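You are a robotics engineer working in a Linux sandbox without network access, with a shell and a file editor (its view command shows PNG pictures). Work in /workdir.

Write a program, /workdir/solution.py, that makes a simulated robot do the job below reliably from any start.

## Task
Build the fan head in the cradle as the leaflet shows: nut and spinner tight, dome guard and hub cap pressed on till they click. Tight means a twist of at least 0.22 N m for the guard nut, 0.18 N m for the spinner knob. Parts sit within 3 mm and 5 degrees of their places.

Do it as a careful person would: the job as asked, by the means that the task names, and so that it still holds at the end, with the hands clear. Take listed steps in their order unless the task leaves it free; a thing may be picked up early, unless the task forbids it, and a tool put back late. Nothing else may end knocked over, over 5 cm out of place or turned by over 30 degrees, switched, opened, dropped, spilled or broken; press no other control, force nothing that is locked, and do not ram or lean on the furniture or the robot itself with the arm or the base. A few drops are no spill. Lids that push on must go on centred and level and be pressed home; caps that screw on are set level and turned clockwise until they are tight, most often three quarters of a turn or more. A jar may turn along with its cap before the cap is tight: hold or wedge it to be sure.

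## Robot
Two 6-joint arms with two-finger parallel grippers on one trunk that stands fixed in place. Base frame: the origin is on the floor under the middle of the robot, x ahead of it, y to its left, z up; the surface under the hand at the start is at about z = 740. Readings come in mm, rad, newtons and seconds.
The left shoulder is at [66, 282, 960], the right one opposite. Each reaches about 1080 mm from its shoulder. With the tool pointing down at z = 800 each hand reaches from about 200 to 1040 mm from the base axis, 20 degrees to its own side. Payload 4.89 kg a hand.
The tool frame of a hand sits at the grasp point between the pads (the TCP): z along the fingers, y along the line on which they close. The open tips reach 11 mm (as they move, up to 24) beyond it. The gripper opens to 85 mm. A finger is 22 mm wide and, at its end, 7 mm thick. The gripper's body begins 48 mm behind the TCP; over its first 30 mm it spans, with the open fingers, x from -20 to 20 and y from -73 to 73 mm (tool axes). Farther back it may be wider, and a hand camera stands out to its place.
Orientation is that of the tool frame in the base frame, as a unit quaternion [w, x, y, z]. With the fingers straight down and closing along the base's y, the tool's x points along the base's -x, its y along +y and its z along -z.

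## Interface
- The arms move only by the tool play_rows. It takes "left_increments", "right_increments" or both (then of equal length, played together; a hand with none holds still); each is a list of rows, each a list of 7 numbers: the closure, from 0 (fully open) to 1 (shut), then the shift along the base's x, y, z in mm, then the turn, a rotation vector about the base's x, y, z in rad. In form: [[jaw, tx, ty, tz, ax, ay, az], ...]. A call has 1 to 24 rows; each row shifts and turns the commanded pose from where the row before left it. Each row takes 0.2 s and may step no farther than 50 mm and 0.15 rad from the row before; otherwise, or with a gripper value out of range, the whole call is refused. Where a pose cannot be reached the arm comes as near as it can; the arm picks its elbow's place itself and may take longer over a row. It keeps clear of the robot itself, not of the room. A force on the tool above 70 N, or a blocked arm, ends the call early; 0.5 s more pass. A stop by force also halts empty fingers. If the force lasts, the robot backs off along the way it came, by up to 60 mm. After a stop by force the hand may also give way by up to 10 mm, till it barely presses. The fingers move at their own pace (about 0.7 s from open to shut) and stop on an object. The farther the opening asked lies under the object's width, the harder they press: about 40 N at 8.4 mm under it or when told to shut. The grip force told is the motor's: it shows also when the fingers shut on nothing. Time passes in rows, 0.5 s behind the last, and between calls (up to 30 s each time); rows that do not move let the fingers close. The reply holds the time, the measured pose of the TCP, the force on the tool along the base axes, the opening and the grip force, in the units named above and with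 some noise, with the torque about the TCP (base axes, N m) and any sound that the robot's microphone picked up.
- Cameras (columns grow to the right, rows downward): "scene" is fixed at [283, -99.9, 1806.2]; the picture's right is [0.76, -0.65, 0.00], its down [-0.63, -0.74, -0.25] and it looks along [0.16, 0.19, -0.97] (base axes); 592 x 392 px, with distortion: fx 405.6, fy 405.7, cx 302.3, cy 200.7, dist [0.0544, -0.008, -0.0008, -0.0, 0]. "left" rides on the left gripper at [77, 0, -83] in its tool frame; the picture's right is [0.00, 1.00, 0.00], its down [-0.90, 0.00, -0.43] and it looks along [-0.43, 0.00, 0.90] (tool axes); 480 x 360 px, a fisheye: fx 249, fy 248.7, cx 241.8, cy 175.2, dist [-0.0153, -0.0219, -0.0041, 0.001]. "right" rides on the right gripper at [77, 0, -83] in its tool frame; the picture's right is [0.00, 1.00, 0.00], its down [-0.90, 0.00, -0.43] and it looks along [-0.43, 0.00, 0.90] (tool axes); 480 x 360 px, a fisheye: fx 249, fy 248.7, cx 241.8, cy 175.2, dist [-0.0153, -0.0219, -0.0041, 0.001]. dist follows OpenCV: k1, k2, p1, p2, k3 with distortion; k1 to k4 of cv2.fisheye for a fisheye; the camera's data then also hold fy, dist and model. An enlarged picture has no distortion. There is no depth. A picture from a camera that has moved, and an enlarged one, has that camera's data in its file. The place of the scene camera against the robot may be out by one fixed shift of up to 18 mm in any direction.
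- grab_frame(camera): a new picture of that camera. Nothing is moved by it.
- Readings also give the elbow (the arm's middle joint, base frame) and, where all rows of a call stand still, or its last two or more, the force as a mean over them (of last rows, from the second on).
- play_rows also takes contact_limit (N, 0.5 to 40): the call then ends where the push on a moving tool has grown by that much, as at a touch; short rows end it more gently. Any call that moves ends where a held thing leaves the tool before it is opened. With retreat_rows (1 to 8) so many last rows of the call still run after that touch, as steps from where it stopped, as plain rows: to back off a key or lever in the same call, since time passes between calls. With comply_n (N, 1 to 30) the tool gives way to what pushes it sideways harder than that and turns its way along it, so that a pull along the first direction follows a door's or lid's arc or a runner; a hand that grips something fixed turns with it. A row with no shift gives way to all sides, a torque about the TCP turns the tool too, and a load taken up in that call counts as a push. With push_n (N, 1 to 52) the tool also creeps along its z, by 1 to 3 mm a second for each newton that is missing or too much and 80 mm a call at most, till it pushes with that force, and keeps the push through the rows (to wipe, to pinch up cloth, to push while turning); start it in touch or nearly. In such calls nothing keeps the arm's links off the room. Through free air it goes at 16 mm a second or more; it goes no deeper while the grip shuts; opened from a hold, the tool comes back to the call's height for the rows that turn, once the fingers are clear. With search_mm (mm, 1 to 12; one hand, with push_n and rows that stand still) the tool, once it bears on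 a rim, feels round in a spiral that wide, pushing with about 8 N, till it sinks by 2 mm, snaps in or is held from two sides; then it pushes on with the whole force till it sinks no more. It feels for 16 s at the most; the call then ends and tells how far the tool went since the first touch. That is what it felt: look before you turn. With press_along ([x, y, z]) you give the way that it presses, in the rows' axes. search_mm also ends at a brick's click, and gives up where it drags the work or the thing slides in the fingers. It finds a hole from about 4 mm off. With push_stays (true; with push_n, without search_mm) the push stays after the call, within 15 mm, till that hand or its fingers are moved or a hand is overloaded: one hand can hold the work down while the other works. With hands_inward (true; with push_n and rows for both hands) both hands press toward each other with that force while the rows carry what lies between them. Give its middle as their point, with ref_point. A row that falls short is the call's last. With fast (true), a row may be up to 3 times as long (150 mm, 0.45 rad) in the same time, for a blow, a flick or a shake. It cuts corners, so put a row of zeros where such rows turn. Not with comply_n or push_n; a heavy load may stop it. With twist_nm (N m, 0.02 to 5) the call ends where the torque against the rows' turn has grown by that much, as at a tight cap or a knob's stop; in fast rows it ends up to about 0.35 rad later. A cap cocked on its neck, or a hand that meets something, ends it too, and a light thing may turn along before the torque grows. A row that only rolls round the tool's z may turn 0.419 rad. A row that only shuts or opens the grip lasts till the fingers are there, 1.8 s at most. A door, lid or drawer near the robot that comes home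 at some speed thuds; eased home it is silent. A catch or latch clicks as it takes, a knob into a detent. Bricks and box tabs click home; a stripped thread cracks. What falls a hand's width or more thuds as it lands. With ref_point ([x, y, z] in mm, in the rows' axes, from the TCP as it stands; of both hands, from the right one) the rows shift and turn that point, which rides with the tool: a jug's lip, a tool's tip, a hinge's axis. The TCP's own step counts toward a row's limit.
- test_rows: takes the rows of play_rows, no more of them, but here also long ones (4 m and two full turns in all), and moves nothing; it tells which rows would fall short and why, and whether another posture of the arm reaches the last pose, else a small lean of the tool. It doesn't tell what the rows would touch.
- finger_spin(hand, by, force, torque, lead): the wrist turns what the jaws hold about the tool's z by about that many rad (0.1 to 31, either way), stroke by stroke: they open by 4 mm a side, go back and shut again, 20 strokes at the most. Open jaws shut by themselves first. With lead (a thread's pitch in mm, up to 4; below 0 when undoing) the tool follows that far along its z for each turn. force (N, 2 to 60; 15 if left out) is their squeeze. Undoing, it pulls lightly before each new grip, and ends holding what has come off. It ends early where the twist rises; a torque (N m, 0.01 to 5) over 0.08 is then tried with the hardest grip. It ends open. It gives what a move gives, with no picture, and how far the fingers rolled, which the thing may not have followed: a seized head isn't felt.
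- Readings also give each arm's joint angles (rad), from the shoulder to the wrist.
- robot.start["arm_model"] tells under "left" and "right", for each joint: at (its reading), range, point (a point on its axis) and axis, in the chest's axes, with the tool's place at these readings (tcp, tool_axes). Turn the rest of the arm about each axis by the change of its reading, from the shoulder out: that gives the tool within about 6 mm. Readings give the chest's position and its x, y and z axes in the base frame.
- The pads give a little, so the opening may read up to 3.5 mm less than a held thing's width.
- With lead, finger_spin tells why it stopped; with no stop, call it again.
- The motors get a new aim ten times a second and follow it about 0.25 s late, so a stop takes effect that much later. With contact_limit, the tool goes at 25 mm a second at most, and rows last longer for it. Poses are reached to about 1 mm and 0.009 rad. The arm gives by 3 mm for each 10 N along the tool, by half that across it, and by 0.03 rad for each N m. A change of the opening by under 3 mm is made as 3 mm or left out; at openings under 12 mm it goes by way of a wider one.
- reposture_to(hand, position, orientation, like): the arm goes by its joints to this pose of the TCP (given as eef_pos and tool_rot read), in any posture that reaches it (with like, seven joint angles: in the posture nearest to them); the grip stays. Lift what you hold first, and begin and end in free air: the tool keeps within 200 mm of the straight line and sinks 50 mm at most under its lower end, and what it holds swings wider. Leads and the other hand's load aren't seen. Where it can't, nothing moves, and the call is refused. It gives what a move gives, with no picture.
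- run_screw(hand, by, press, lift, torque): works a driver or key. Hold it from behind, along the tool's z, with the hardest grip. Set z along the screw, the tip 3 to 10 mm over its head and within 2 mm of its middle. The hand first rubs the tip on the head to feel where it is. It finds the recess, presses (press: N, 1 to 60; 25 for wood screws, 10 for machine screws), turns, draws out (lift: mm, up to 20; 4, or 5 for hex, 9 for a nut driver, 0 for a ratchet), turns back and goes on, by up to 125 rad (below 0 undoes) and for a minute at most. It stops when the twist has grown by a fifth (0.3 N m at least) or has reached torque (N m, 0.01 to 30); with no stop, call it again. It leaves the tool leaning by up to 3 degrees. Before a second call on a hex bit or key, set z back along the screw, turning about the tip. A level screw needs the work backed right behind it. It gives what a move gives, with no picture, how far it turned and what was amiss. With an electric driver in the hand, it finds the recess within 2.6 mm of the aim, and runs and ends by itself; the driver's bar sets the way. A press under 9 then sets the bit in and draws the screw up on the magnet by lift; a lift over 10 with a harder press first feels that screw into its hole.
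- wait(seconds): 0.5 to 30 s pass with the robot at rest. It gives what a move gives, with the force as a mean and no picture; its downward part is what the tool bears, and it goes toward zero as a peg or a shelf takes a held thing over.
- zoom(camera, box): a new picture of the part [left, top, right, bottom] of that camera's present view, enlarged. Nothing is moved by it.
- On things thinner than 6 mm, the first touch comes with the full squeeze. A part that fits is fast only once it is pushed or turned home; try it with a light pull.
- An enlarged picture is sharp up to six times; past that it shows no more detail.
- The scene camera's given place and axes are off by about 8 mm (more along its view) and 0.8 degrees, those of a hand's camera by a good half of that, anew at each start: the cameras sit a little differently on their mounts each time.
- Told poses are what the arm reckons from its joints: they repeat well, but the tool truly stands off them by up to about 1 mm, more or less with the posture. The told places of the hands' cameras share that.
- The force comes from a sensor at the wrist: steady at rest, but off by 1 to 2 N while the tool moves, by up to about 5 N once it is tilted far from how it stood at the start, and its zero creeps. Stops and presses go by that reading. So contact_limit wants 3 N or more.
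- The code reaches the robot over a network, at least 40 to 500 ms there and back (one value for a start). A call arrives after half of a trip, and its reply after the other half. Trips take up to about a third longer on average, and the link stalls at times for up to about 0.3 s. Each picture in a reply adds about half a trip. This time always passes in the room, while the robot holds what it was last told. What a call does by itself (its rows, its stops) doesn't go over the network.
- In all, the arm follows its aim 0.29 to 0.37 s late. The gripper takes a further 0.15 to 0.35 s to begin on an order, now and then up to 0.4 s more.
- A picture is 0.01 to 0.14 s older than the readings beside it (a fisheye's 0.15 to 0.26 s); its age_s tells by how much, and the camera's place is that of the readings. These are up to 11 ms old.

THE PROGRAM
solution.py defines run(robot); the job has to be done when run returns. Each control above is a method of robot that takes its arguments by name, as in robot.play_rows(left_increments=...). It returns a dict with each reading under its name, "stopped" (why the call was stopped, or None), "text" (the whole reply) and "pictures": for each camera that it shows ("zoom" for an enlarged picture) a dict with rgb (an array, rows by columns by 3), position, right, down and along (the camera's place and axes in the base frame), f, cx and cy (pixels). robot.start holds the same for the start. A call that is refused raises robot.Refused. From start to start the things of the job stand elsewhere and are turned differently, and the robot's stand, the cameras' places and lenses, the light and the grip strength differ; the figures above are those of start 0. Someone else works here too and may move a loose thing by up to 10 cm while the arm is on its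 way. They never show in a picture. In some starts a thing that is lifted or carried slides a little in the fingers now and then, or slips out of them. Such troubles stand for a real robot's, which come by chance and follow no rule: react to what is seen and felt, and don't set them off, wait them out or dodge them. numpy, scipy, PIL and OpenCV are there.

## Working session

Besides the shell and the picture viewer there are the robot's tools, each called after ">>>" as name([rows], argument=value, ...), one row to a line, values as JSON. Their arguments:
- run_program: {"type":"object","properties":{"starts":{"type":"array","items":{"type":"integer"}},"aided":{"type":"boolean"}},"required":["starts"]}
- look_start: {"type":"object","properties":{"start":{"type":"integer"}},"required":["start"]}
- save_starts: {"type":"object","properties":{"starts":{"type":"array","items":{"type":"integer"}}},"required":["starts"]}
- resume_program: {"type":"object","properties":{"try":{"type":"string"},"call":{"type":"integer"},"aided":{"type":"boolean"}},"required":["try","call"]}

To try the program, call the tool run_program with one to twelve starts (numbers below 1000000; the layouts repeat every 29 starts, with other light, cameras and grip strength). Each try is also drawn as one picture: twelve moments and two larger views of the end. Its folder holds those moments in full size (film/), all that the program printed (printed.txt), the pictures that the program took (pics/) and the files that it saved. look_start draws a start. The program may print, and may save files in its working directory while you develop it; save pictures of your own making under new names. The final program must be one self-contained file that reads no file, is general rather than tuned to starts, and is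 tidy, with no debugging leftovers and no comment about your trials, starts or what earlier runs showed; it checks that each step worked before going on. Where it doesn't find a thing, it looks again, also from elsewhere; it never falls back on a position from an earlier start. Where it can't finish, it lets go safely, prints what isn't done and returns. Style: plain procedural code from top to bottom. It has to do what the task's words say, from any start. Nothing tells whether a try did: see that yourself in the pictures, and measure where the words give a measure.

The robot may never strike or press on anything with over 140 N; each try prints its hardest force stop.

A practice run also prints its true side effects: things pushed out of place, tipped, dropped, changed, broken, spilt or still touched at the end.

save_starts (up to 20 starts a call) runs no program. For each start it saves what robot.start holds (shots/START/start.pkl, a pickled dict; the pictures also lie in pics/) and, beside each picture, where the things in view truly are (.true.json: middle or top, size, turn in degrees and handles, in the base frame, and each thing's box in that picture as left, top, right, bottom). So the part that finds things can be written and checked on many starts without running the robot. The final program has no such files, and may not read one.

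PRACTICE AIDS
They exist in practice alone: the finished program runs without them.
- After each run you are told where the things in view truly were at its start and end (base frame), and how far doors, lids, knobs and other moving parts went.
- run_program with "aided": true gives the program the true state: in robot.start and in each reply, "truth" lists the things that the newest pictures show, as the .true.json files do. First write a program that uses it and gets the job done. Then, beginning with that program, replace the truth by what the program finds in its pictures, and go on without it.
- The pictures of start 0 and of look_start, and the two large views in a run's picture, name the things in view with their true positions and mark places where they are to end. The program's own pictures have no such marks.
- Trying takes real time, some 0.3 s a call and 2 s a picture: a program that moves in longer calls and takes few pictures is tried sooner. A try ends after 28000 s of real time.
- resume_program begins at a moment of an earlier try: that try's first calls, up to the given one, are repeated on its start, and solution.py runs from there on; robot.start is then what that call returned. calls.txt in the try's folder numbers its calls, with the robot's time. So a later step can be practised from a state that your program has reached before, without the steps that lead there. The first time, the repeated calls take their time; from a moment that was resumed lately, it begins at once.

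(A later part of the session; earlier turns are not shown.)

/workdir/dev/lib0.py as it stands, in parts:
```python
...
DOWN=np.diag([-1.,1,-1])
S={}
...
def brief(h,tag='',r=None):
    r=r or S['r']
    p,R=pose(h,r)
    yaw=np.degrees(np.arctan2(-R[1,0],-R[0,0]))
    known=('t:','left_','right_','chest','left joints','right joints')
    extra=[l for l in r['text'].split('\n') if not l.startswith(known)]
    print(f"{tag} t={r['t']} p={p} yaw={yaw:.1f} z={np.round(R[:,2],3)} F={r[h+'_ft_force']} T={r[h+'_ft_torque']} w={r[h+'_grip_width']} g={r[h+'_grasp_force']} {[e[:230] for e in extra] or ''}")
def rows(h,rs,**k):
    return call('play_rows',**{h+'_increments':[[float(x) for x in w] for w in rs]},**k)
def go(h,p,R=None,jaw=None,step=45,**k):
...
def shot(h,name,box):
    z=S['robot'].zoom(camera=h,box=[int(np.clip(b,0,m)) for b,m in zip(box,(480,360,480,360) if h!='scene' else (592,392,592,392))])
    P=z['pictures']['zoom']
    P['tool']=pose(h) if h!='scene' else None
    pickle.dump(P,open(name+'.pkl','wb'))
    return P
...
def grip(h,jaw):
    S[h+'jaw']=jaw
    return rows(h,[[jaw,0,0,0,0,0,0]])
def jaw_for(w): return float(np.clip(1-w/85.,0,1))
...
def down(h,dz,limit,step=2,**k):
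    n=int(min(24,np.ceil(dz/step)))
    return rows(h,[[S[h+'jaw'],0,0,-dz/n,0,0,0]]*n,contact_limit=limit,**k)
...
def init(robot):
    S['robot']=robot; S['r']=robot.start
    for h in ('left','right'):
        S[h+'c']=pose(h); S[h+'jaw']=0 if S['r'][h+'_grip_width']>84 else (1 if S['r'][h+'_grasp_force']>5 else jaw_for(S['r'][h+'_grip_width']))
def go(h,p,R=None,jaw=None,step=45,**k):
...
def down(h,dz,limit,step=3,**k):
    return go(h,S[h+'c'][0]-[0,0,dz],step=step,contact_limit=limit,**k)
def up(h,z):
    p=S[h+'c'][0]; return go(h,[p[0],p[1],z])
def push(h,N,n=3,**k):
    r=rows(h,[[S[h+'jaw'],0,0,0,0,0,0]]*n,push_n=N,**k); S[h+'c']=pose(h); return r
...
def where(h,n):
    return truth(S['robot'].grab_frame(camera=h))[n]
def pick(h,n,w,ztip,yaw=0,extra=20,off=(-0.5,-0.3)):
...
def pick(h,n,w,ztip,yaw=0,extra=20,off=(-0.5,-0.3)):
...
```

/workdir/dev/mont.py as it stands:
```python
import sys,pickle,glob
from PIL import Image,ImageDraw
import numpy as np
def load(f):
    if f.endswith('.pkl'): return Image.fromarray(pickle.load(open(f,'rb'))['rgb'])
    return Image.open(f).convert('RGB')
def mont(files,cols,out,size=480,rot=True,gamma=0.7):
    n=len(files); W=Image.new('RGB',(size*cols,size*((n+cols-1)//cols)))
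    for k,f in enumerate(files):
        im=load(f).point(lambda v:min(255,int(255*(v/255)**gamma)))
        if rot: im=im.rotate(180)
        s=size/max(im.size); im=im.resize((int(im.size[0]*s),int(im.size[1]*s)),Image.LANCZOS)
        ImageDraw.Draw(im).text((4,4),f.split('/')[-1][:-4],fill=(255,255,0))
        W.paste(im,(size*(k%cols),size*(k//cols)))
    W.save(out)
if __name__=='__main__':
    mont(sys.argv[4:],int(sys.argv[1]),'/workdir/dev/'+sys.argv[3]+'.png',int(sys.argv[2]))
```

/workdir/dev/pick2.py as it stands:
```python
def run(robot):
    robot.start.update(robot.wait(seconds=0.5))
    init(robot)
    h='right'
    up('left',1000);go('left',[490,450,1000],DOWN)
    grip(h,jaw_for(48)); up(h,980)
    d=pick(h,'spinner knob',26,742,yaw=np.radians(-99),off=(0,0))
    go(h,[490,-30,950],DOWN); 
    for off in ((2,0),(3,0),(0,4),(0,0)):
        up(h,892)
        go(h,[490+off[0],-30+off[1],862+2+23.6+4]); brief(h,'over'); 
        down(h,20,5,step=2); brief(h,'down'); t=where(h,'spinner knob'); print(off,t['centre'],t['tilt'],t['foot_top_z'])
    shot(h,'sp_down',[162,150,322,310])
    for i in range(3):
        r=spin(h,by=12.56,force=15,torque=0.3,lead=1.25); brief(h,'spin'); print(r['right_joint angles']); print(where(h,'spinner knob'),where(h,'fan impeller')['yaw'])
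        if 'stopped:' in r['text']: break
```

>>> resume_program(try="019_start0", call=203, aided=true)

```text
start 0: the program ran to its end; ended at 618 s after 56 calls; force stops 0; side effects: fan dome is still touched; picture: runs/020_start0/film.png
truly, at the start (base frame, mm): fan motor middle [297.0, 148.0, 797.0], turned 149.0 degrees; bowl guard middle [477.0, 260.0, 759.0], turned -166.0 degrees; fan impeller middle [311.0, -207.0, 754.0], turned -37.0 degrees; guard nut middle [308.0, 288.0, 746.0], turned -143.0 degrees; spinner knob middle [509.0, 89.0, 748.0], turned 122.0 degrees; dome guard middle [551.0, -219.0, 769.0], turned -57.0 degrees; hub cap middle [365.0, 62.0, 746.0], turned 141.0 degrees; leaflet middle [808.0, 19.0, 873.0], turned -91.0 degrees; blue plug middle [485.0, 471.0, 747.0], turned -90.0 degrees; green plug middle [430.0, 471.0, 747.0], turned -90.0 degrees; red plug middle [375.0, 459.0, 747.0], turned -90.0 degrees
truly, at the end (base frame, mm): fan motor middle [490.0, -30.0, 805.0], turned 179.0 degrees; bowl guard middle [491.0, -30.0, 822.0], turned -168.0 degrees; fan impeller middle [490.0, -30.0, 836.0], turned -40.0 degrees; guard nut middle [490.0, -30.0, 812.0], turned -157.0 degrees; spinner knob middle [490.0, -30.0, 858.0], turned -176.0 degrees; dome guard middle [491.0, -30.0, 862.0], turned -56.0 degrees; hub cap middle [365.0, 62.0, 746.0], turned 141.0 degrees; blue plug middle [485.0, 471.0, 747.0], turned -90.0 degrees; green plug middle [430.0, 471.0, 747.0], turned -90.0 degrees; red plug middle [375.0, 459.0, 747.0], turned -90.0 degrees; yellow plug middle [320.0, 459.0, 747.0], turned -90.0 degrees; leaflet middle [808.0, 19.0, 873.0], turned -91.0 degrees; wiring chart middle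 [821.0, 700.0, 908.0], turned -90.0 degrees
 g=40.0 ['heard: snap']
[490.0, -30.0, 862.0] 0 [833.0, 891.0] [490.0, -30.0, 805.0]
['stopped', 'text', 't', 'left_eef_pos', 'left_tool_rot', 'left_ft_force', 'left_mean force', 'left_ft_torque', 'left_grip_width', 'left_grasp_force', 'left_joint angles', 'left_elbow', 'right_eef_pos', 'right_tool_rot', 'right_ft_force', 'right_mean force', 'right_ft_torque', 'right_grip_width', 'right_grasp_force', 'right_joint angles', 'right_elbow', "right joints allow a turn about the tool's z of", 'chest position', 'chest axes', 'heard', 'truth', 'pictures']
push30 t=613.7 p=[490.9 -30.  896.9] yaw=0.2 z=[ 0.008  0.    -1.   ] F=[-2.8, -6.0, 28.2] T=[-0.1, 0.04, 0.09] w=43.2 g=39.8 
[491.0, -30.0, 862.0] 0 [833.0, 891.0] [490.0, -30.0, 805.0]
['stopped', 'text', 't', 'left_eef_pos', 'left_tool_rot', 'left_ft_force', 'left_mean force', 'left_ft_torque', 'left_grip_width', 'left_grasp_force', 'left_joint angles', 'left_elbow', 'right_eef_pos', 'right_tool_rot', 'right_ft_force', 'right_mean force', 'right_ft_torque', 'right_grip_width', 'right_grasp_force', 'right_joint angles', 'right_elbow', "right joints allow a turn about the tool's z of", 'chest position', 'chest axes', 'truth', 'pictures']
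push35 t=615.8 p=[490.8 -30.1 896.9] yaw=0.2 z=[ 0.01   0.002 -1.   ] F=[-2.9, -4.9, 35.2] T=[-0.16, 0.13, 0.09] w=43.2 g=39.9 
[491.0, -30.0, 862.0] 0 [833.0, 891.0] [490.0, -30.0, 805.0]
['stopped', 'text', 't', 'left_eef_pos', 'left_tool_rot', 'left_ft_force', 'left_mean force', 'left_ft_torque', 'left_grip_width', 'left_grasp_force', 'left_joint angles', 'left_elbow', 'right_eef_pos', 'right_tool_rot', 'right_ft_force', 'right_mean force', 'right_ft_torque', 'right_grip_width', 'right_grasp_force', 'right_joint angles', 'right_elbow', "right joints allow a turn about the tool's z of", 'chest position', 'chest axes', 'truth', 'pictures']
push40 t=617.8 p=[491.  -30.  896.7] yaw=0.1 z=[ 0.012  0.    -1.   ] F=[-3.8, -5.0, 37.6] T=[-0.23, 0.07, 0.06] w=43.2 g=39.7 
[491.0, -30.0, 862.0] 0 [833.0, 891.0] [490.0, -30.0, 805.0]
['stopped', 'text', 't', 'left_eef_pos', 'left_tool_rot', 'left_ft_force', 'left_mean force', 'left_ft_torque', 'left_grip_width', 'left_grasp_force', 'left_joint angles', 'left_elbow', 'right_eef_pos', 'right_tool_rot', 'right_ft_force', 'right_mean force', 'right_ft_torque', 'right_grip_width', 'right_grasp_force', 'right_joint angles', 'right_elbow', "right joints allow a turn about the tool's z of", 'chest position', 'chest axes', 'truth', 'pictures']
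```

```bash
cd /workdir; grep -v "^\['stopped" runs/020_start0/printed.txt | cut -c1-330; cat runs/020_start0/calls.txt | tail -32;  python3 dev/mont.py 3 480 m1 runs/020_start0/dome_guard_held.pkl runs/020_start0/dome_held_wide.pkl runs/020_start0/dome_down.pkl runs/020_start0/dome_pushed.pkl
```

```text
at dome guard t=576.8 p=[ 551.2 -219.   804.1] yaw=-0.0 z=[-0.006  0.    -1.   ] F=[0.0, 0.6, 0.9] T=[-0.06, -0.01, 0.03] w=58.8 g=0.0 
grip t=578.8 p=[ 551.1 -218.9  804.2] yaw=-0.0 z=[-0.006  0.    -1.   ] F=[-0.5, 0.8, 1.0] T=[-0.14, -0.02, 0.02] w=43.2 g=39.8 
lift t=580.3 p=[ 550.7 -218.7  950.3] yaw=-0.0 z=[-0.006  0.    -1.   ] F=[-0.1, 0.4, -0.6] T=[-0.04, -0.04, -0.01] w=43.2 g=39.8 
{'name': 'dome guard', 'centre': [550.0, -219.0, 915.0], 'size': [169.0, 169.0, 58.0], 'yaw': -57.0, 'tilt': 0, 'foot_top_z': [886.0, 944.0]}
over t=584.6 p=[493.8 -30.3 909.9] yaw=-0.1 z=[ 0.002 -0.    -1.   ] F=[0.0, -0.1, -0.3] T=[0.02, -0.01, 0.02] w=43.2 g=39.0 
down t=586.8 p=[493.7 -30.1 900.5] yaw=-0.0 z=[-0.004  0.    -1.   ] F=[-0.4, 0.2, 1.0] T=[-0.03, -0.09, 0.0] w=43.2 g=39.7 ["stopped in row 8 (right hand): the force on the tool changed by as much as was asked; the commanded pose now lies on the row's line, as far along as the tool got"]
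(4, 0) [493.0, -30.0, 865.0] 2 [832.0, 899.0]
over t=588.8 p=[493.4 -30.5 910.3] yaw=-0.0 z=[ 0.     0.004 -1.   ] F=[0.0, 0.1, -0.6] T=[-0.01, -0.01, 0.0] w=43.2 g=39.0 
down t=590.9 p=[493.  -30.4 900.2] yaw=0.0 z=[-0.002  0.004 -1.   ] F=[-0.6, -0.1, 0.1] T=[-0.03, 0.06, 0.02] w=43.2 g=39.9 ["stopped in row 7 (right hand): the force on the tool changed by as much as was asked; the commanded pose now lies on the row's line, as far along as the tool got"]
(3, 0) [492.0, -30.0, 865.0] 2 [832.0, 898.0]
over t=592.9 p=[490.3 -26.1 910.1] yaw=-0.0 z=[ 0.     0.004 -1.   ] F=[-0.2, 0.0, -0.3] T=[0.03, -0.05, 0.01] w=43.2 g=39.7 
down t=594.6 p=[490.4 -26.9 906.2] yaw=-0.0 z=[ 0.008  0.    -1.   ] F=[0.0, 0.0, 0.8] T=[-0.12, -0.07, 0.01] w=43.2 g=39.9 ["stopped in row 5 (right hand): the force on the tool changed by as much as was asked; the commanded pose now lies on the row's line, as far along as the tool got"]
(0, 3) [490.0, -27.0, 871.0] 1 [841.0, 901.0]
over t=596.6 p=[491.9 -30.1 909.3] yaw=0.1 z=[ 0.006  0.004 -1.   ] F=[0.1, 0.5, -0.6] T=[-0.07, -0.01, 0.0] w=43.2 g=39.6 
down t=598.9 p=[491.9 -30.1 898.6] yaw=0.1 z=[ 0.01   0.004 -1.   ] F=[-1.0, -0.1, 0.6] T=[0.01, -0.06, 0.02] w=43.2 g=39.3 ["stopped in row 8 (right hand): the force on the tool changed by as much as was asked; the commanded pose now lies on the row's line, as far along as the tool got"]
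(2, 0) [491.0, -30.0, 863.0] 1 [833.0, 893.0]
over t=601.0 p=[490.  -29.6 910.3] yaw=0.0 z=[ 0.006 -0.002 -1.   ] F=[0.3, -0.2, -0.5] T=[0.02, 0.06, 0.02] w=43.2 g=39.4 
down t=603.4 p=[491.  -29.9 898.6] yaw=-0.0 z=[ 0.006  0.004 -1.   ] F=[-0.1, -0.4, 1.6] T=[0.01, -0.11, 0.01] w=43.2 g=39.1 ["stopped in row 9 (right hand): the force on the tool changed by as much as was asked; the commanded pose now lies on the row's line, as far along as the tool got"]
(0, 0) [490.0, -30.0, 863.0] 1 [833.0, 894.0]
push10 t=605.4 p=[490.8 -29.8 898.2] yaw=-0.0 z=[ 0.01   0.002 -1.   ] F=[-1.2, -1.1, 9.9] T=[-0.03, -0.12, 0.01] w=43.2 g=39.5 
[491.0, -30.0, 863.0] 0 [834.0, 892.0] [490.0, -30.0, 805.0]
push15 t=607.5 p=[490.8 -29.7 898.1] yaw=-0.0 z=[ 0.01   0.002 -1.   ] F=[-2.1, -1.7, 14.4] T=[-0.1, -0.11, 0.01] w=43.2 g=39.8 
[491.0, -30.0, 863.0] 0 [834.0, 892.0] [490.0, -30.0, 805.0]
push20 t=609.6 p=[490.6 -29.8 898. ] yaw=-0.0 z=[ 0.012  0.002 -1.   ] F=[0.2, -1.6, 18.9] T=[-0.1, -0.06, 0.01] w=43.2 g=40.2 
[490.0, -30.0, 863.0] 0 [834.0, 892.0] [490.0, -30.0, 805.0]
push25 t=611.6 p=[490.7 -30.1 896.9] yaw=0.1 z=[ 0.008  0.002 -1.   ] F=[-3.6, -5.6, 24.8] T=[-0.07, 0.09, 0.06] w=43.2 g=40.0 ['heard: snap']
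[490.0, -30.0, 862.0] 0 [833.0, 891.0] [490.0, -30.0, 805.0]
push30 t=613.7 p=[490.9 -30.  896.9] yaw=0.2 z=[ 0.008  0.    -1.   ] F=[-2.8, -6.0, 28.2] T=[-0.1, 0.04, 0.09] w=43.2 g=39.8 
[491.0, -30.0, 862.0] 0 [833.0, 891.0] [490.0, -30.0, 805.0]
push35 t=615.8 p=[490.8 -30.1 896.9] yaw=0.2 z=[ 0.01   0.002 -1.   ] F=[-2.9, -4.9, 35.2] T=[-0.16, 0.13, 0.09] w=43.2 g=39.9 
[491.0, -30.0, 862.0] 0 [833.0, 891.0] [490.0, -30.0, 805.0]
push40 t=617.8 p=[491.  -30.  896.7] yaw=0.1 z=[ 0.012  0.    -1.   ] F=[-3.8, -5.0, 37.6] T=[-0.23, 0.07, 0.06] w=43.2 g=39.7 
[491.0, -30.0, 862.0] 0 [833.0, 891.0] [490.0, -30.0, 805.0]
228 594.7 s grab_frame
229 595.7 s play_rows
230 596.6 s play_rows
231 598.9 s play_rows
232 599.0 s grab_frame
233 600.0 s play_rows
234 601.0 s play_rows
235 603.4 s play_rows
236 603.5 s grab_frame
237 603.6 s zoom
238 605.4 s play_rows
239 605.5 s grab_frame
240 605.7 s grab_frame
241 607.5 s play_rows
242 607.6 s grab_frame
243 607.8 s grab_frame
244 609.6 s play_rows
245 609.7 s grab_frame
246 609.8 s grab_frame
247 611.6 s play_rows
248 611.7 s grab_frame
249 611.9 s grab_frame
250 613.7 s play_rows
251 613.8 s grab_frame
252 614.0 s grab_frame
253 615.8 s play_rows
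254 615.9 s grab_frame
255 616.0 s grab_frame
256 617.8 s play_rows
257 617.9 s grab_frame
258 618.1 s grab_frame
259 618.2 s zoom
```

View /workdir/dev/m1.png

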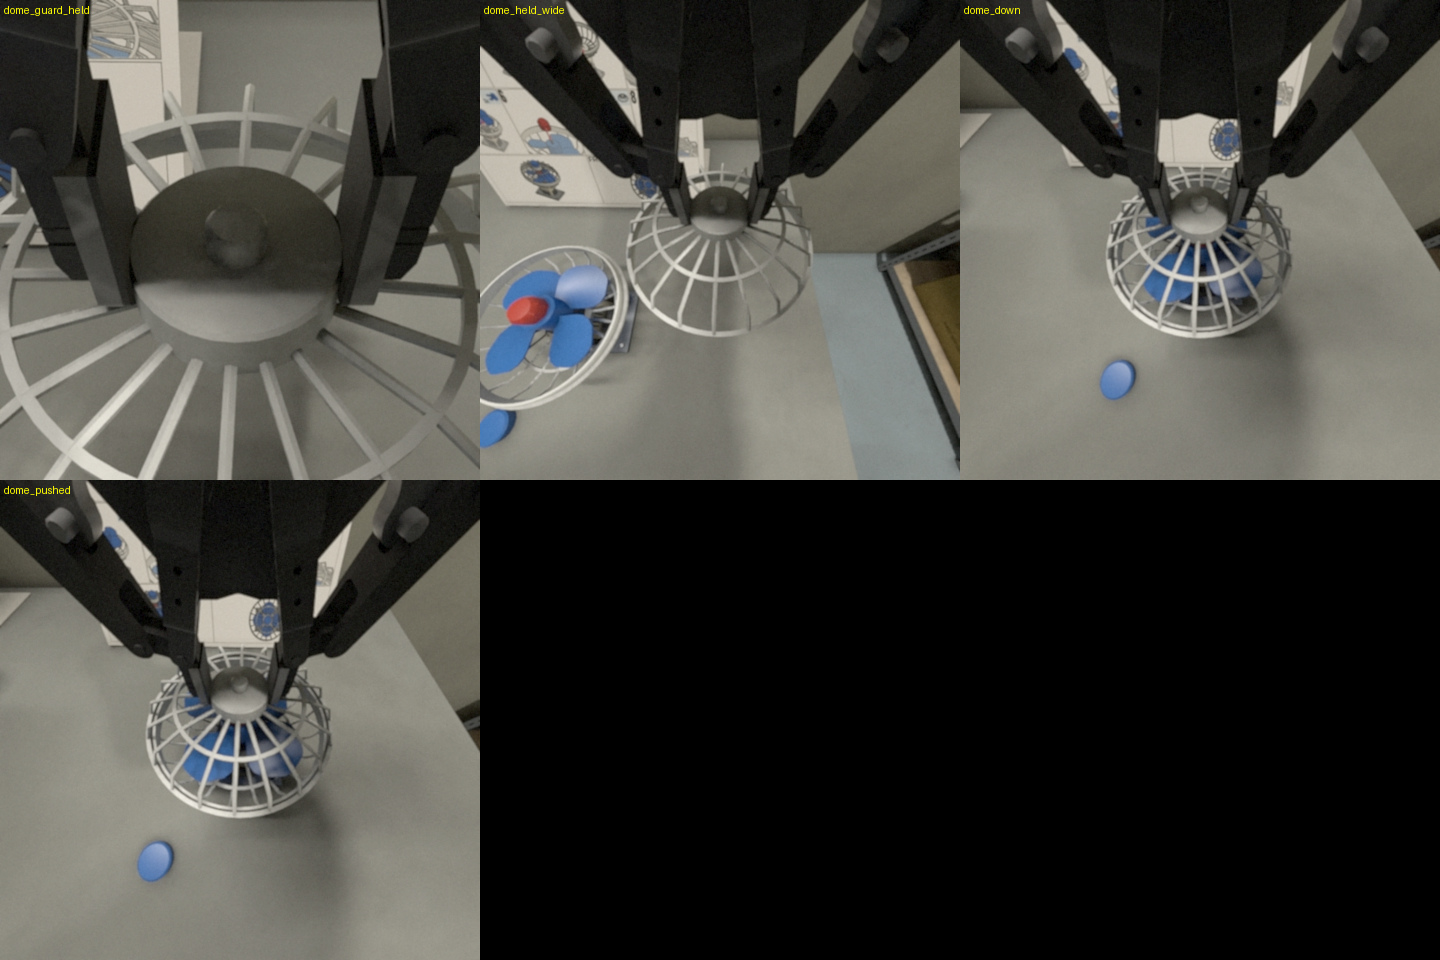

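```bash
cd /workdir; cat > dev/e13.py <<'EOF'
def run(robot):
    robot.start.update(robot.wait(seconds=0.5))
    init(robot)
    h='right'
    up(h,898.5); brief(h,'eased')
    for i in range(4):
        up(h,S[h+'c'][0][2]+1); rows(h,[[1,0,0,0,0,0,0]]*3); brief(h,'pull'); print(where(h,'dome guard'))
        if S['r'][h+'_ft_force'][2]<-5: break
    grip(h,jaw_for(56)); up(h,980)
    shot(h,'dome_on',[62,0,422,360])
    d=pick(h,'hub cap',36,742,yaw=np.radians(-36),extra=16,off=(0,0))
    go(h,[490.5,-30,950],DOWN); 
    for off in ((4,0),(3,0),(0,3),(2,0),(0,2),(0,0)):
        up(h,922)
        go(h,[490.5+off[0],-30+off[1],920]); brief(h,'over'); 
        down(h,20,5,step=2); brief(h,'down'); t=where(h,'hub cap'); print(off,t['centre'],t['tilt'],t['foot_top_z'])
    shot(h,'cap_down',[162,150,322,310])
    for N in (6,10,15,20,25,30):
        r=push(h,N,5); brief(h,'push%d'%N); t=where(h,'hub cap'); print(t['centre'],t['tilt'],t['foot_top_z'],r.get('heard'))
    shot(h,'cap_pushed',[162,150,322,310])
    for i in range(6):
        up(h,S[h+'c'][0][2]+1); rows(h,[[1,0,0,0,0,0,0]]*3); brief(h,'pull'); print(where(h,'hub cap'))
        if S['r'][h+'_ft_force'][2]<-4: break
    grip(h,jaw_for(56)); up(h,980)
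    shot(h,'cap_on',[62,0,422,360])
EOF
cat dev/lib0.py dev/pick2.py dev/e13.py > solution.py
```

```text
(no output)
```

>>> resume_program(try="020_start0", call=259, aided=true)

```text
start 0: the program ran to its end; ended at 700 s after 87 calls; force stops 0; side effects: none; picture: runs/021_start0/film.png
truly, at the start (base frame, mm): fan motor middle [297.0, 148.0, 797.0], turned 149.0 degrees; bowl guard middle [477.0, 260.0, 759.0], turned -166.0 degrees; fan impeller middle [311.0, -207.0, 754.0], turned -37.0 degrees; guard nut middle [308.0, 288.0, 746.0], turned -143.0 degrees; spinner knob middle [509.0, 89.0, 748.0], turned 122.0 degrees; dome guard middle [551.0, -219.0, 769.0], turned -57.0 degrees; hub cap middle [365.0, 62.0, 746.0], turned 141.0 degrees; leaflet middle [808.0, 19.0, 873.0], turned -91.0 degrees; blue plug middle [485.0, 471.0, 747.0], turned -90.0 degrees; green plug middle [430.0, 471.0, 747.0], turned -90.0 degrees; red plug middle [375.0, 459.0, 747.0], turned -90.0 degrees
truly, at the end (base frame, mm): fan motor middle [490.0, -29.0, 805.0], turned 180.0 degrees; bowl guard middle [491.0, -30.0, 822.0], turned -167.0 degrees; fan impeller middle [491.0, -30.0, 836.0], turned -39.0 degrees; guard nut middle [490.0, -29.0, 812.0], turned -157.0 degrees; spinner knob middle [490.0, -29.0, 858.0], turned -175.0 degrees; dome guard middle [491.0, -30.0, 862.0], turned -56.0 degrees; hub cap middle [491.0, -30.0, 890.0], turned 177.0 degrees; blue plug middle [485.0, 471.0, 747.0], turned -90.0 degrees; green plug middle [430.0, 471.0, 747.0], turned -90.0 degrees; red plug middle [375.0, 459.0, 747.0], turned -90.0 degrees; yellow plug middle [320.0, 459.0, 747.0], turned -90.0 degrees; leaflet middle [808.0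, 19.0, 873.0], turned -91.0 degrees; wiring chart middle [821.0, 700.0, 908.0], turned -90.0 degrees
w=35.5 g=40.1 
[491.0, -30.0, 891.0] 0 [885.0, 898.0] None
push10 t=674.5 p=[490.7 -29.8 908.3] yaw=-0.0 z=[-0.002  0.    -1.   ] F=[-1.5, -1.2, 10.1] T=[-0.05, 0.07, 0.02] w=35.5 g=40.0 
[491.0, -30.0, 891.0] 0 [885.0, 897.0] None
push15 t=676.4 p=[490.3 -29.9 907.3] yaw=-0.0 z=[-0.004  0.    -1.   ] F=[-2.5, -2.3, 14.3] T=[-0.05, 0.15, 0.01] w=35.5 g=39.7 ['heard: snap']
[491.0, -30.0, 890.0] 0 [884.0, 896.0] snap
push20 t=678.3 p=[490.4 -29.8 907.3] yaw=-0.0 z=[-0.002  0.    -1.   ] F=[-3.9, -3.4, 21.1] T=[-0.06, 0.16, 0.02] w=35.5 g=39.7 
[491.0, -30.0, 890.0] 0 [884.0, 896.0] None
push25 t=680.2 p=[490.4 -29.8 907.3] yaw=0.1 z=[ 0.  0. -1.] F=[-4.5, -3.8, 22.9] T=[-0.08, 0.11, 0.02] w=35.5 g=40.0 
[491.0, -30.0, 890.0] 0 [884.0, 896.0] None
push30 t=682.1 p=[490.7 -29.7 907.1] yaw=0.1 z=[ 0.002  0.    -1.   ] F=[-5.6, -4.4, 29.7] T=[-0.16, 0.18, 0.02] w=35.5 g=39.0 
[491.0, -30.0, 890.0] 0 [884.0, 897.0] None
pull t=684.8 p=[490.7 -29.7 907.1] yaw=0.1 z=[ 0.004  0.    -1.   ] F=[-6.1, -4.1, 27.4] T=[-0.12, 0.19, 0.03] w=35.5 g=39.2 
{'name': 'hub cap', 'centre': [491.0, -30.0, 890.0], 'size': [36.0, 36.0, 12.0], 'yaw': 177.0, 'tilt': 0, 'foot_top_z': [884.0, 897.0]}
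pull t=687.2 p=[490.7 -29.7 907.1] yaw=0.2 z=[ 0.004  0.    -1.   ] F=[-5.6, -4.2, 25.3] T=[-0.09, 0.15, 0.06] w=35.5 g=39.8 
{'name': 'hub cap', 'centre': [491.0, -30.0, 890.0], 'size': [36.0, 36.0, 12.0], 'yaw': 177.0, 'tilt': 0, 'foot_top_z': [884.0, 897.0]}
pull t=689.7 p=[490.8 -29.7 907.1] yaw=0.2 z=[ 0.004  0.    -1.   ] F=[-4.8, -3.9, 23.0] T=[-0.08, 0.16, 0.07] w=35.5 g=39.3 
{'name': 'hub cap', 'centre': [491.0, -30.0, 890.0], 'size': [36.0, 36.0, 12.0], 'yaw': 177.0, 'tilt': 0, 'foot_top_z': [884.0, 897.0]}
pull t=692.1 p=[490.8 -29.7 907.1] yaw=0.2 z=[ 0.004  0.    -1.   ] F=[-4.3, -3.5, 20.7] T=[-0.09, 0.16, 0.07] w=35.5 g=39.8 
{'name': 'hub cap', 'centre': [491.0, -30.0, 890.0], 'size': [36.0, 36.0, 12.0], 'yaw': 177.0, 'tilt': 0, 'foot_top_z': [884.0, 897.0]}
pull t=694.6 p=[490.9 -29.8 907.1] yaw=0.2 z=[ 0.004  0.    -1.   ] F=[-3.9, -3.3, 18.5] T=[-0.05, 0.14, 0.07] w=35.5 g=39.3 
{'name': 'hub cap', 'centre': [491.0, -30.0, 890.0], 'size': [36.0, 36.0, 12.0], 'yaw': 177.0, 'tilt': 0, 'foot_top_z': [884.0, 897.0]}
pull t=697.0 p=[490.9 -29.8 907.1] yaw=0.2 z=[ 0.004  0.    -1.   ] F=[-3.6, -2.9, 16.7] T=[-0.07, 0.14, 0.06] w=35.5 g=39.6 
{'name': 'hub cap', 'centre': [491.0, -30.0, 890.0], 'size': [36.0, 36.0, 12.0], 'yaw': 177.0, 'tilt': 0, 'foot_top_z': [884.0, 897.0]}
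```

```bash
cd /workdir; cat runs/021_start0/printed.txt | cut -c1-220
```

```text
eased t=620.4 p=[491.3 -29.9 896.7] yaw=0.2 z=[ 0.01  0.   -1.  ] F=[-2.7, -4.1, 33.6] T=[-0.2, 0.09, 0.07] w=43.2 g=39.9 
pull t=622.7 p=[491.3 -29.9 896.7] yaw=0.2 z=[ 0.01  0.   -1.  ] F=[-2.2, -4.1, 33.2] T=[-0.2, 0.12, 0.09] w=43.2 g=39.7 
{'name': 'dome guard', 'centre': [491.0, -30.0, 862.0], 'size': [169.0, 169.0, 58.0], 'yaw': -56.0, 'tilt': 0, 'foot_top_z': [833.0, 891.0]}
pull t=625.1 p=[491.4 -29.7 896.7] yaw=0.2 z=[ 0.008 -0.002 -1.   ] F=[-3.8, -5.4, 31.2] T=[-0.24, 0.09, 0.11] w=43.2 g=40.2 
{'name': 'dome guard', 'centre': [491.0, -30.0, 862.0], 'size': [169.0, 169.0, 58.0], 'yaw': -56.0, 'tilt': 0, 'foot_top_z': [833.0, 891.0]}
pull t=627.6 p=[491.3 -29.9 896.7] yaw=0.2 z=[ 0.01  0.   -1.  ] F=[-1.7, -4.3, 28.6] T=[-0.11, 0.06, 0.1] w=43.2 g=39.9 
{'name': 'dome guard', 'centre': [491.0, -30.0, 862.0], 'size': [169.0, 169.0, 58.0], 'yaw': -56.0, 'tilt': 0, 'foot_top_z': [833.0, 891.0]}
pull t=630.1 p=[491.4 -29.7 896.7] yaw=0.2 z=[ 0.008 -0.002 -1.   ] F=[-2.8, -5.4, 26.6] T=[-0.14, 0.06, 0.1] w=43.2 g=40.4 
{'name': 'dome guard', 'centre': [491.0, -30.0, 862.0], 'size': [169.0, 169.0, 58.0], 'yaw': -56.0, 'tilt': 0, 'foot_top_z': [833.0, 891.0]}
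at hub cap t=640.6 p=[364.1  62.1 760.4] yaw=-36.3 z=[-0.007  0.004 -1.   ] F=[0.3, -0.4, 0.6] T=[0.05, 0.02, 0.01] w=52.0 g=0.1 
grip t=642.8 p=[364.4  62.4 763.2] yaw=-36.3 z=[-0.005  0.004 -1.   ] F=[-1.2, -1.6, 7.8] T=[-0.04, 0.09, -0.01] w=35.5 g=39.4 
lift t=644.6 p=[364.   62.3 947.7] yaw=-36.3 z=[-0.005  0.004 -1.   ] F=[0.3, 0.3, -0.8] T=[-0.05, 0.04, 0.0] w=35.5 g=39.3 
{'name': 'hub cap', 'centre': [365.0, 62.0, 931.0], 'size': [36.0, 36.0, 12.0], 'yaw': 141.0, 'tilt': 0, 'foot_top_z': [924.0, 937.0]}
over t=648.6 p=[494.5 -29.5 919.2] yaw=-0.0 z=[-0.004  0.    -1.   ] F=[0.0, -0.4, 0.1] T=[0.05, -0.01, 0.0] w=35.5 g=39.8 
down t=650.3 p=[494.9 -29.6 913.9] yaw=-0.0 z=[-0.004  0.    -1.   ] F=[0.1, 0.3, 1.1] T=[-0.04, 0.02, 0.03] w=35.5 g=39.6 ["stopped in row 6 (right hand): the force on the tool changed by as much as was asked; the comma
(4, 0) [495.0, -30.0, 897.0] 0 [891.0, 903.0]
over t=652.4 p=[493.1 -29.7 919.8] yaw=-0.0 z=[-0.004  0.    -1.   ] F=[0.4, 0.0, 0.1] T=[0.01, 0.05, 0.0] w=35.5 g=39.4 
down t=654.2 p=[493.4 -29.8 913.6] yaw=-0.0 z=[-0.004  0.    -1.   ] F=[0.5, 0.5, 0.9] T=[-0.04, 0.04, 0.03] w=35.5 g=39.8 ["stopped in row 6 (right hand): the force on the tool changed by as much as was asked; the comma
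(3, 0) [494.0, -30.0, 897.0] 0 [891.0, 903.0]
over t=656.2 p=[490.1 -27.1 919.6] yaw=-0.0 z=[-0.004  0.    -1.   ] F=[0.2, 0.0, 0.0] T=[0.02, 0.01, 0.01] w=35.5 g=39.7 
down t=658.1 p=[490.7 -27.  913.7] yaw=-0.0 z=[-0.004  0.    -1.   ] F=[0.0, -0.4, 1.7] T=[0.04, 0.01, 0.0] w=35.5 g=39.5 ["stopped in row 6 (right hand): the force on the tool changed by as much as was asked; the comman
(0, 3) [491.0, -27.0, 897.0] 0 [890.0, 903.0]
over t=660.2 p=[492.7 -30.1 920. ] yaw=-0.0 z=[-0.004  0.    -1.   ] F=[0.0, 0.2, -0.1] T=[-0.03, 0.01, 0.02] w=35.5 g=39.2 
down t=662.0 p=[493.2 -30.2 913.6] yaw=-0.0 z=[-0.004  0.    -1.   ] F=[0.1, -0.1, 0.6] T=[0.04, -0.03, -0.01] w=35.5 g=39.6 ["stopped in row 6 (right hand): the force on the tool changed by as much as was asked; the com
(2, 0) [494.0, -30.0, 897.0] 0 [891.0, 903.0]
over t=664.0 p=[490.4 -28.1 919.9] yaw=-0.0 z=[-0.004  0.    -1.   ] F=[0.7, -0.3, -0.6] T=[0.02, 0.05, 0.01] w=35.5 g=39.5 
down t=666.1 p=[490.4 -28.8 911.2] yaw=-0.0 z=[-0.004 -0.002 -1.   ] F=[-0.8, -0.8, -0.8] T=[-0.02, -0.02, 0.0] w=35.5 g=39.9 ["stopped in row 7 (right hand): the force on the tool changed by as much as was asked; the co
(0, 2) [491.0, -29.0, 894.0] 0 [888.0, 901.0]
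over t=668.1 p=[490.7 -30.1 920.4] yaw=-0.0 z=[-0.004  0.    -1.   ] F=[-0.1, 0.6, 0.1] T=[-0.06, -0.03, -0.01] w=35.5 g=39.3 
down t=670.6 p=[490.5 -30.1 908.5] yaw=-0.0 z=[-0.004  0.    -1.   ] F=[0.2, 0.1, 1.4] T=[-0.01, 0.01, 0.02] w=35.5 g=39.3 ["stopped in row 9 (right hand): the force on the tool changed by as much as was asked; the comma
(0, 0) [491.0, -30.0, 891.0] 0 [885.0, 898.0]
push6 t=672.6 p=[490.6 -30.  908.4] yaw=-0.0 z=[-0.004  0.    -1.   ] F=[-0.5, -0.3, 5.0] T=[-0.06, 0.05, 0.03] w=35.5 g=40.1 
[491.0, -30.0, 891.0] 0 [885.0, 898.0] None
push10 t=674.5 p=[490.7 -29.8 908.3] yaw=-0.0 z=[-0.002  0.    -1.   ] F=[-1.5, -1.2, 10.1] T=[-0.05, 0.07, 0.02] w=35.5 g=40.0 
[491.0, -30.0, 891.0] 0 [885.0, 897.0] None
push15 t=676.4 p=[490.3 -29.9 907.3] yaw=-0.0 z=[-0.004  0.    -1.   ] F=[-2.5, -2.3, 14.3] T=[-0.05, 0.15, 0.01] w=35.5 g=39.7 ['heard: snap']
[491.0, -30.0, 890.0] 0 [884.0, 896.0] snap
push20 t=678.3 p=[490.4 -29.8 907.3] yaw=-0.0 z=[-0.002  0.    -1.   ] F=[-3.9, -3.4, 21.1] T=[-0.06, 0.16, 0.02] w=35.5 g=39.7 
[491.0, -30.0, 890.0] 0 [884.0, 896.0] None
push25 t=680.2 p=[490.4 -29.8 907.3] yaw=0.1 z=[ 0.  0. -1.] F=[-4.5, -3.8, 22.9] T=[-0.08, 0.11, 0.02] w=35.5 g=40.0 
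[491.0, -30.0, 890.0] 0 [884.0, 896.0] None
push30 t=682.1 p=[490.7 -29.7 907.1] yaw=0.1 z=[ 0.002  0.    -1.   ] F=[-5.6, -4.4, 29.7] T=[-0.16, 0.18, 0.02] w=35.5 g=39.0 
[491.0, -30.0, 890.0] 0 [884.0, 897.0] None
pull t=684.8 p=[490.7 -29.7 907.1] yaw=0.1 z=[ 0.004  0.    -1.   ] F=[-6.1, -4.1, 27.4] T=[-0.12, 0.19, 0.03] w=35.5 g=39.2 
{'name': 'hub cap', 'centre': [491.0, -30.0, 890.0], 'size': [36.0, 36.0, 12.0], 'yaw': 177.0, 'tilt': 0, 'foot_top_z': [884.0, 897.0]}
pull t=687.2 p=[490.7 -29.7 907.1] yaw=0.2 z=[ 0.004  0.    -1.   ] F=[-5.6, -4.2, 25.3] T=[-0.09, 0.15, 0.06] w=35.5 g=39.8 
{'name': 'hub cap', 'centre': [491.0, -30.0, 890.0], 'size': [36.0, 36.0, 12.0], 'yaw': 177.0, 'tilt': 0, 'foot_top_z': [884.0, 897.0]}
pull t=689.7 p=[490.8 -29.7 907.1] yaw=0.2 z=[ 0.004  0.    -1.   ] F=[-4.8, -3.9, 23.0] T=[-0.08, 0.16, 0.07] w=35.5 g=39.3 
{'name': 'hub cap', 'centre': [491.0, -30.0, 890.0], 'size': [36.0, 36.0, 12.0], 'yaw': 177.0, 'tilt': 0, 'foot_top_z': [884.0, 897.0]}
pull t=692.1 p=[490.8 -29.7 907.1] yaw=0.2 z=[ 0.004  0.    -1.   ] F=[-4.3, -3.5, 20.7] T=[-0.09, 0.16, 0.07] w=35.5 g=39.8 
{'name': 'hub cap', 'centre': [491.0, -30.0, 890.0], 'size': [36.0, 36.0, 12.0], 'yaw': 177.0, 'tilt': 0, 'foot_top_z': [884.0, 897.0]}
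pull t=694.6 p=[490.9 -29.8 907.1] yaw=0.2 z=[ 0.004  0.    -1.   ] F=[-3.9, -3.3, 18.5] T=[-0.05, 0.14, 0.07] w=35.5 g=39.3 
{'name': 'hub cap', 'centre': [491.0, -30.0, 890.0], 'size': [36.0, 36.0, 12.0], 'yaw': 177.0, 'tilt': 0, 'foot_top_z': [884.0, 897.0]}
pull t=697.0 p=[490.9 -29.8 907.1] yaw=0.2 z=[ 0.004  0.    -1.   ] F=[-3.6, -2.9, 16.7] T=[-0.07, 0.14, 0.06] w=35.5 g=39.6 
{'name': 'hub cap', 'centre': [491.0, -30.0, 890.0], 'size': [36.0, 36.0, 12.0], 'yaw': 177.0, 'tilt': 0, 'foot_top_z': [884.0, 897.0]}
```

```bash
cd /workdir; python3 - <<'EOF'
import pickle,json,glob,numpy as np
s=pickle.load(open('shots/0/start.pkl','rb'))
for j in s['arm_model']['left']['joints'] if 'joints' in s['arm_model']['left'] else [s['arm_model']['left']]: print(j)
print(s['text'])
for i in range(29):
    s=pickle.load(open(f'shots/{i}/start.pkl','rb'))
    print(i,s['left_eef_pos'],s['right_eef_pos'],s['left_tool_rot'],s['right_tool_rot'],s['chest position'])
EOF
cat dev/layouts.py; ls shots/3 shots/3/pics
```

```text
{'at': [-0.04276, 0.15725, 0.0, 1.59436, 1.74969, 1.57115, -0.04049], 'range': [[-2.96706, 2.96706], [-1.65806, 1.95477], [0.0, 0.0], [0.03491, 2.86234], [-1.15192, 4.76475], [-2.96706, 2.96706], [-3.05433, 3.05433]], 'point': [[60.0, 420.0, 0.0], [65.9, 282.1, 0.0], [65.9, 282.1, 0.0], [126.8, 415.8, 419.8], [512.1, 432.3, 349.3], [517.5, 305.4, 349.3], [617.2, 309.7, 249.1]], 'axis': [[0.0, 0.0, -1.0], [-0.0427, 0.9991, 0.0], [0.0, 0.0, 0.0], [-0.0427, 0.9991, 0.0], [0.0427, -0.9991, 0.0], [0.9991, 0.0427, -0.0018], [0.0018, -0.0002, 1.0]], 'slides': [False, False, False, False, False, False, False], 'tcp': [617.0, 309.7, 107.0], 'tool_axes': [[-1.0, -0.0022, 0.0018], [-0.0022, 1.0, 0.0002], [-0.0018, 0.0002, -1.0]]}
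t: 0.0
left_eef_pos: [617.0, 309.6, 1067.1]
left_tool_rot: [-0.001, -0.001, 1.0, 0.0]
left_ft_force: [0.0, 0.0, 0.0]
left_ft_torque: [0.0, 0.0, 0.0]
left_grip_width: 85.2
left_grasp_force: 0.1
left_joint angles: [-0.042, 0.157, 0.0, 1.593, 1.751, 1.571, -0.04]
left_elbow: [127.2, 415.8, 1380.0]
right_eef_pos: [638.9, -206.4, 1037.8]
right_tool_rot: [0.0, 0.0, 1.0, 0.0]
right_ft_force: [0.0, 0.0, 0.0]
right_ft_torque: [0.0, 0.0, 0.0]
right_grip_width: 85.2
right_grasp_force: 0.1
right_joint angles: [0.134, 0.286, 0.0, 1.51, 1.798, 1.571, 0.134]
right_elbow: [177.9, -397.0, 1368.0]
chest position: [-0.1, -0.1, 960.0]
chest axes: [[1.0, 0.0, 0.0], [0.0, 1.0, 0.0], [0.0, 0.0, 1.0]]
0 [617.0, 309.6, 1067.1] [638.9, -206.4, 1037.8] [-0.001, -0.001, 1.0, 0.0] [0.0, 0.0, 1.0, 0.0] [-0.1, -0.1, 960.0]
1 [590.3, 120.0, 1029.9] [654.2, -317.6, 989.2] [0.0, -0.001, 1.0, 0.0] [0.0, -0.001, 1.0, 0.0] [-0.1, 0.0, 960.0]
2 [534.1, 287.8, 1018.6] [549.0, -112.4, 1039.9] [-0.001, 0.0, 1.0, 0.0] [0.0, 0.0, 1.0, 0.0] [0.1, -0.1, 960.1]
3 [521.2, 452.3, 1081.2] [558.7, -46.0, 1026.9] [0.0, -0.001, 1.0, 0.0] [0.0, 0.0, 1.0, 0.0] [0.1, 0.0, 959.9]
4 [519.6, 361.7, 1024.0] [583.6, -147.7, 1024.5] [0.0, 0.0, 1.0, 0.0] [0.0, 0.001, 1.0, 0.0] [-0.1, -0.1, 959.9]
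5 [576.8, 418.2, 1019.4] [540.9, -148.0, 1040.5] [-0.001, 0.0, 1.0, 0.0] [0.001, 0.0, 1.0, 0.0] [-0.1, -0.1, 959.8]
6 [681.5, 338.3, 1045.8] [690.8, -234.6, 1016.6] [0.0, 0.0, 1.0, 0.0] [0.0, 0.0, 1.0, 0.0] [-0.1, 0.2, 960.0]
7 [531.6, 282.1, 1060.5] [650.5, -245.2, 1009.2] [0.0, 0.0, 1.0, 0.0] [0.0, 0.0, 1.0, 0.0] [0.0, -0.1, 959.9]
8 [655.8, 282.9, 1087.3] [530.4, -181.0, 1071.4] [0.001, 0.0, 1.0, 0.0] [0.0, 0.0, 1.0, 0.0] [0.2, -0.2, 960.1]
9 [597.1, 474.9, 1042.9] [552.0, -96.4, 1055.7] [0.0, 0.0, 1.0, 0.0] [0.0, 0.0, 1.0, 0.0] [0.1, 0.0, 960.1]
10 [547.5, 120.8, 1088.5] [639.5, -340.4, 1032.7] [0.0, -0.001, 1.0, 0.0] [0.0, 0.0, 1.0, 0.0] [0.0, -0.1, 960.3]
11 [690.2, 261.9, 1042.3] [587.9, -211.8, 997.1] [0.0, 0.0, 1.0, 0.0] [0.0, 0.001, 1.0, 0.0] [0.0, -0.0, 960.2]
12 [468.8, 395.8, 1091.9] [558.0, -54.3, 1061.2] [0.0, 0.0, 1.0, 0.0] [0.0, 0.0, 1.0, 0.0] [0.0, -0.0, 959.8]
13 [477.5, 399.6, 1028.0] [560.3, 8.4, 1053.4] [0.0, 0.0, 1.0, 0.0] [0.0, 0.0, 1.0, 0.0] [-0.1, 0.0, 960.0]
14 [555.7, 215.5, 1001.3] [528.9, -185.0, 1048.2] [0.001, -0.001, 1.0, 0.0] [0.0, 0.0, 1.0, 0.0] [-0.1, 0.0, 959.9]
15 [543.7, 366.6, 1005.4] [548.3, -115.4, 1089.4] [0.0, 0.0, 1.0, 0.0] [0.0, 0.0, 1.0, 0.001] [0.0, 0.1, 959.8]
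16 [490.1, 272.0, 1090.9] [565.3, -200.8, 1091.5] [0.0, 0.0, 1.0, 0.0] [0.0, 0.0, 1.0, 0.0] [0.2, -0.1, 960.0]
17 [547.1, 122.9, 1083.8] [598.3, -340.8, 1012.2] [0.0, -0.001, 1.0, -0.001] [0.001, 0.0, 1.0, 0.0] [-0.0, -0.1, 960.0]
18 [537.3, 157.1, 1015.0] [687.6, -306.2, 994.6] [0.0, 0.001, 1.0, 0.0] [0.0, 0.0, 1.0, 0.0] [-0.0, -0.1, 960.1]
19 [681.9, 422.4, 1081.4] [632.9, -218.9, 1072.2] [0.0, 0.0, 1.0, 0.0] [0.0, 0.0, 1.0, 0.0] [0.2, -0.0, 959.9]
20 [668.5, 275.7, 1044.8] [676.4, -222.7, 999.8] [0.0, 0.0, 1.0, 0.0] [0.0, 0.0, 1.0, 0.0] [-0.1, 0.0, 960.1]
21 [616.3, 303.4, 1003.7] [542.2, -141.9, 1075.8] [0.0, 0.0, 1.0, 0.0] [-0.001, 0.0, 1.0, 0.0] [-0.1, -0.1, 960.1]
22 [526.5, 192.8, 1015.0] [612.0, -310.8, 1083.5] [0.0, -0.001, 1.0, 0.0] [0.001, 0.0, 1.0, 0.0] [-0.0, 0.1, 959.9]
23 [618.6, 362.4, 992.7] [657.4, -132.7, 990.7] [0.001, 0.0, 1.0, 0.0] [0.0, 0.0, 1.0, 0.0] [0.0, -0.1, 959.8]
24 [666.5, 304.9, 1035.0] [609.3, -258.0, 1070.8] [0.0, 0.0, 1.0, 0.0] [0.0, 0.0, 1.0, 0.0] [-0.0, 0.0, 960.1]
25 [517.7, 214.4, 1084.0] [680.0, -401.2, 1014.2] [0.0, 0.0, 1.0, 0.0] [0.0, 0.0, 1.0, 0.0] [-0.1, 0.1, 959.9]
26 [613.5, 146.8, 995.0] [505.9, -240.7, 1072.6] [0.0, 0.0, 1.0, 0.0] [0.0, 0.0, 1.0, 0.0] [-0.2, -0.1, 960.1]
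27 [650.4, 213.2, 1040.2] [599.0, -321.3, 1085.0] [0.0, 0.0, 1.0, 0.0] [0.0, 0.0, 1.0, 0.0] [0.0, -0.1, 960.0]
28 [560.9, 4.4, 994.4] [496.6, -471.7, 1045.1] [0.0, -0.001, 1.0, -0.001] [-0.001, 0.001, 1.0, 0.0] [-0.0, 0.1, 960.0]
import json,pickle,glob
import numpy as np
names=["fan motor","bowl guard","guard nut","fan impeller","spinner knob","dome guard","hub cap","leaflet"]
alln=set()
for i in range(29):
    T={}
    for c in ['scene','left','right']:
        for t in json.load(open(f'shots/{i}/pics/000_{c}.true.json'))['things']:
            T[t['name']]=t; alln.add(t['name'])
    s=pickle.load(open(f'shots/{i}/start.pkl','rb'))
    print(i,' | '.join((f"{T[n]['centre'][0]:.0f},{T[n]['centre'][1]:.0f},{T[n]['yaw']:.0f}" if n in T else '--') for n in names), 'z',T['fan motor']['foot_top_z'] if 'fan motor' in T else None)
print(alln)
for i in range(29):
    T={}
    for c in ['scene','left','right']:
        for t in json.load(open(f'shots/{i}/pics/000_{c}.true.json'))['things']:
            T[t['name']]=t; alln.add(t['name'])
    s=pickle.load(open(f'shots/{i}/start.pkl','rb'))
    p=s['pictures']['scene']
    print(i,[T[n]['size'] if n in T else None for n in names[:7]])
for i in range(29):
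    s=pickle.load(open(f'shots/{i}/start.pkl','rb'))
    p=s['pictures']['scene']
    print(i,p['position'],p['along'],p['f'],p['rgb'].shape,s['pictures']['left']['f'],s['pictures']['left']['rgb'].shape,s['left_eef_pos'],s['right_eef_pos'],s['chest position'],s['left_tool_rot'],s['right_tool_rot'])
shots/3:
pics
start.pkl

shots/3/pics:
000_left.json
000_left.png
000_left.true.json
000_right.json
000_right.png
000_right.true.json
000_scene.json
000_scene.png
000_scene.true.json
```

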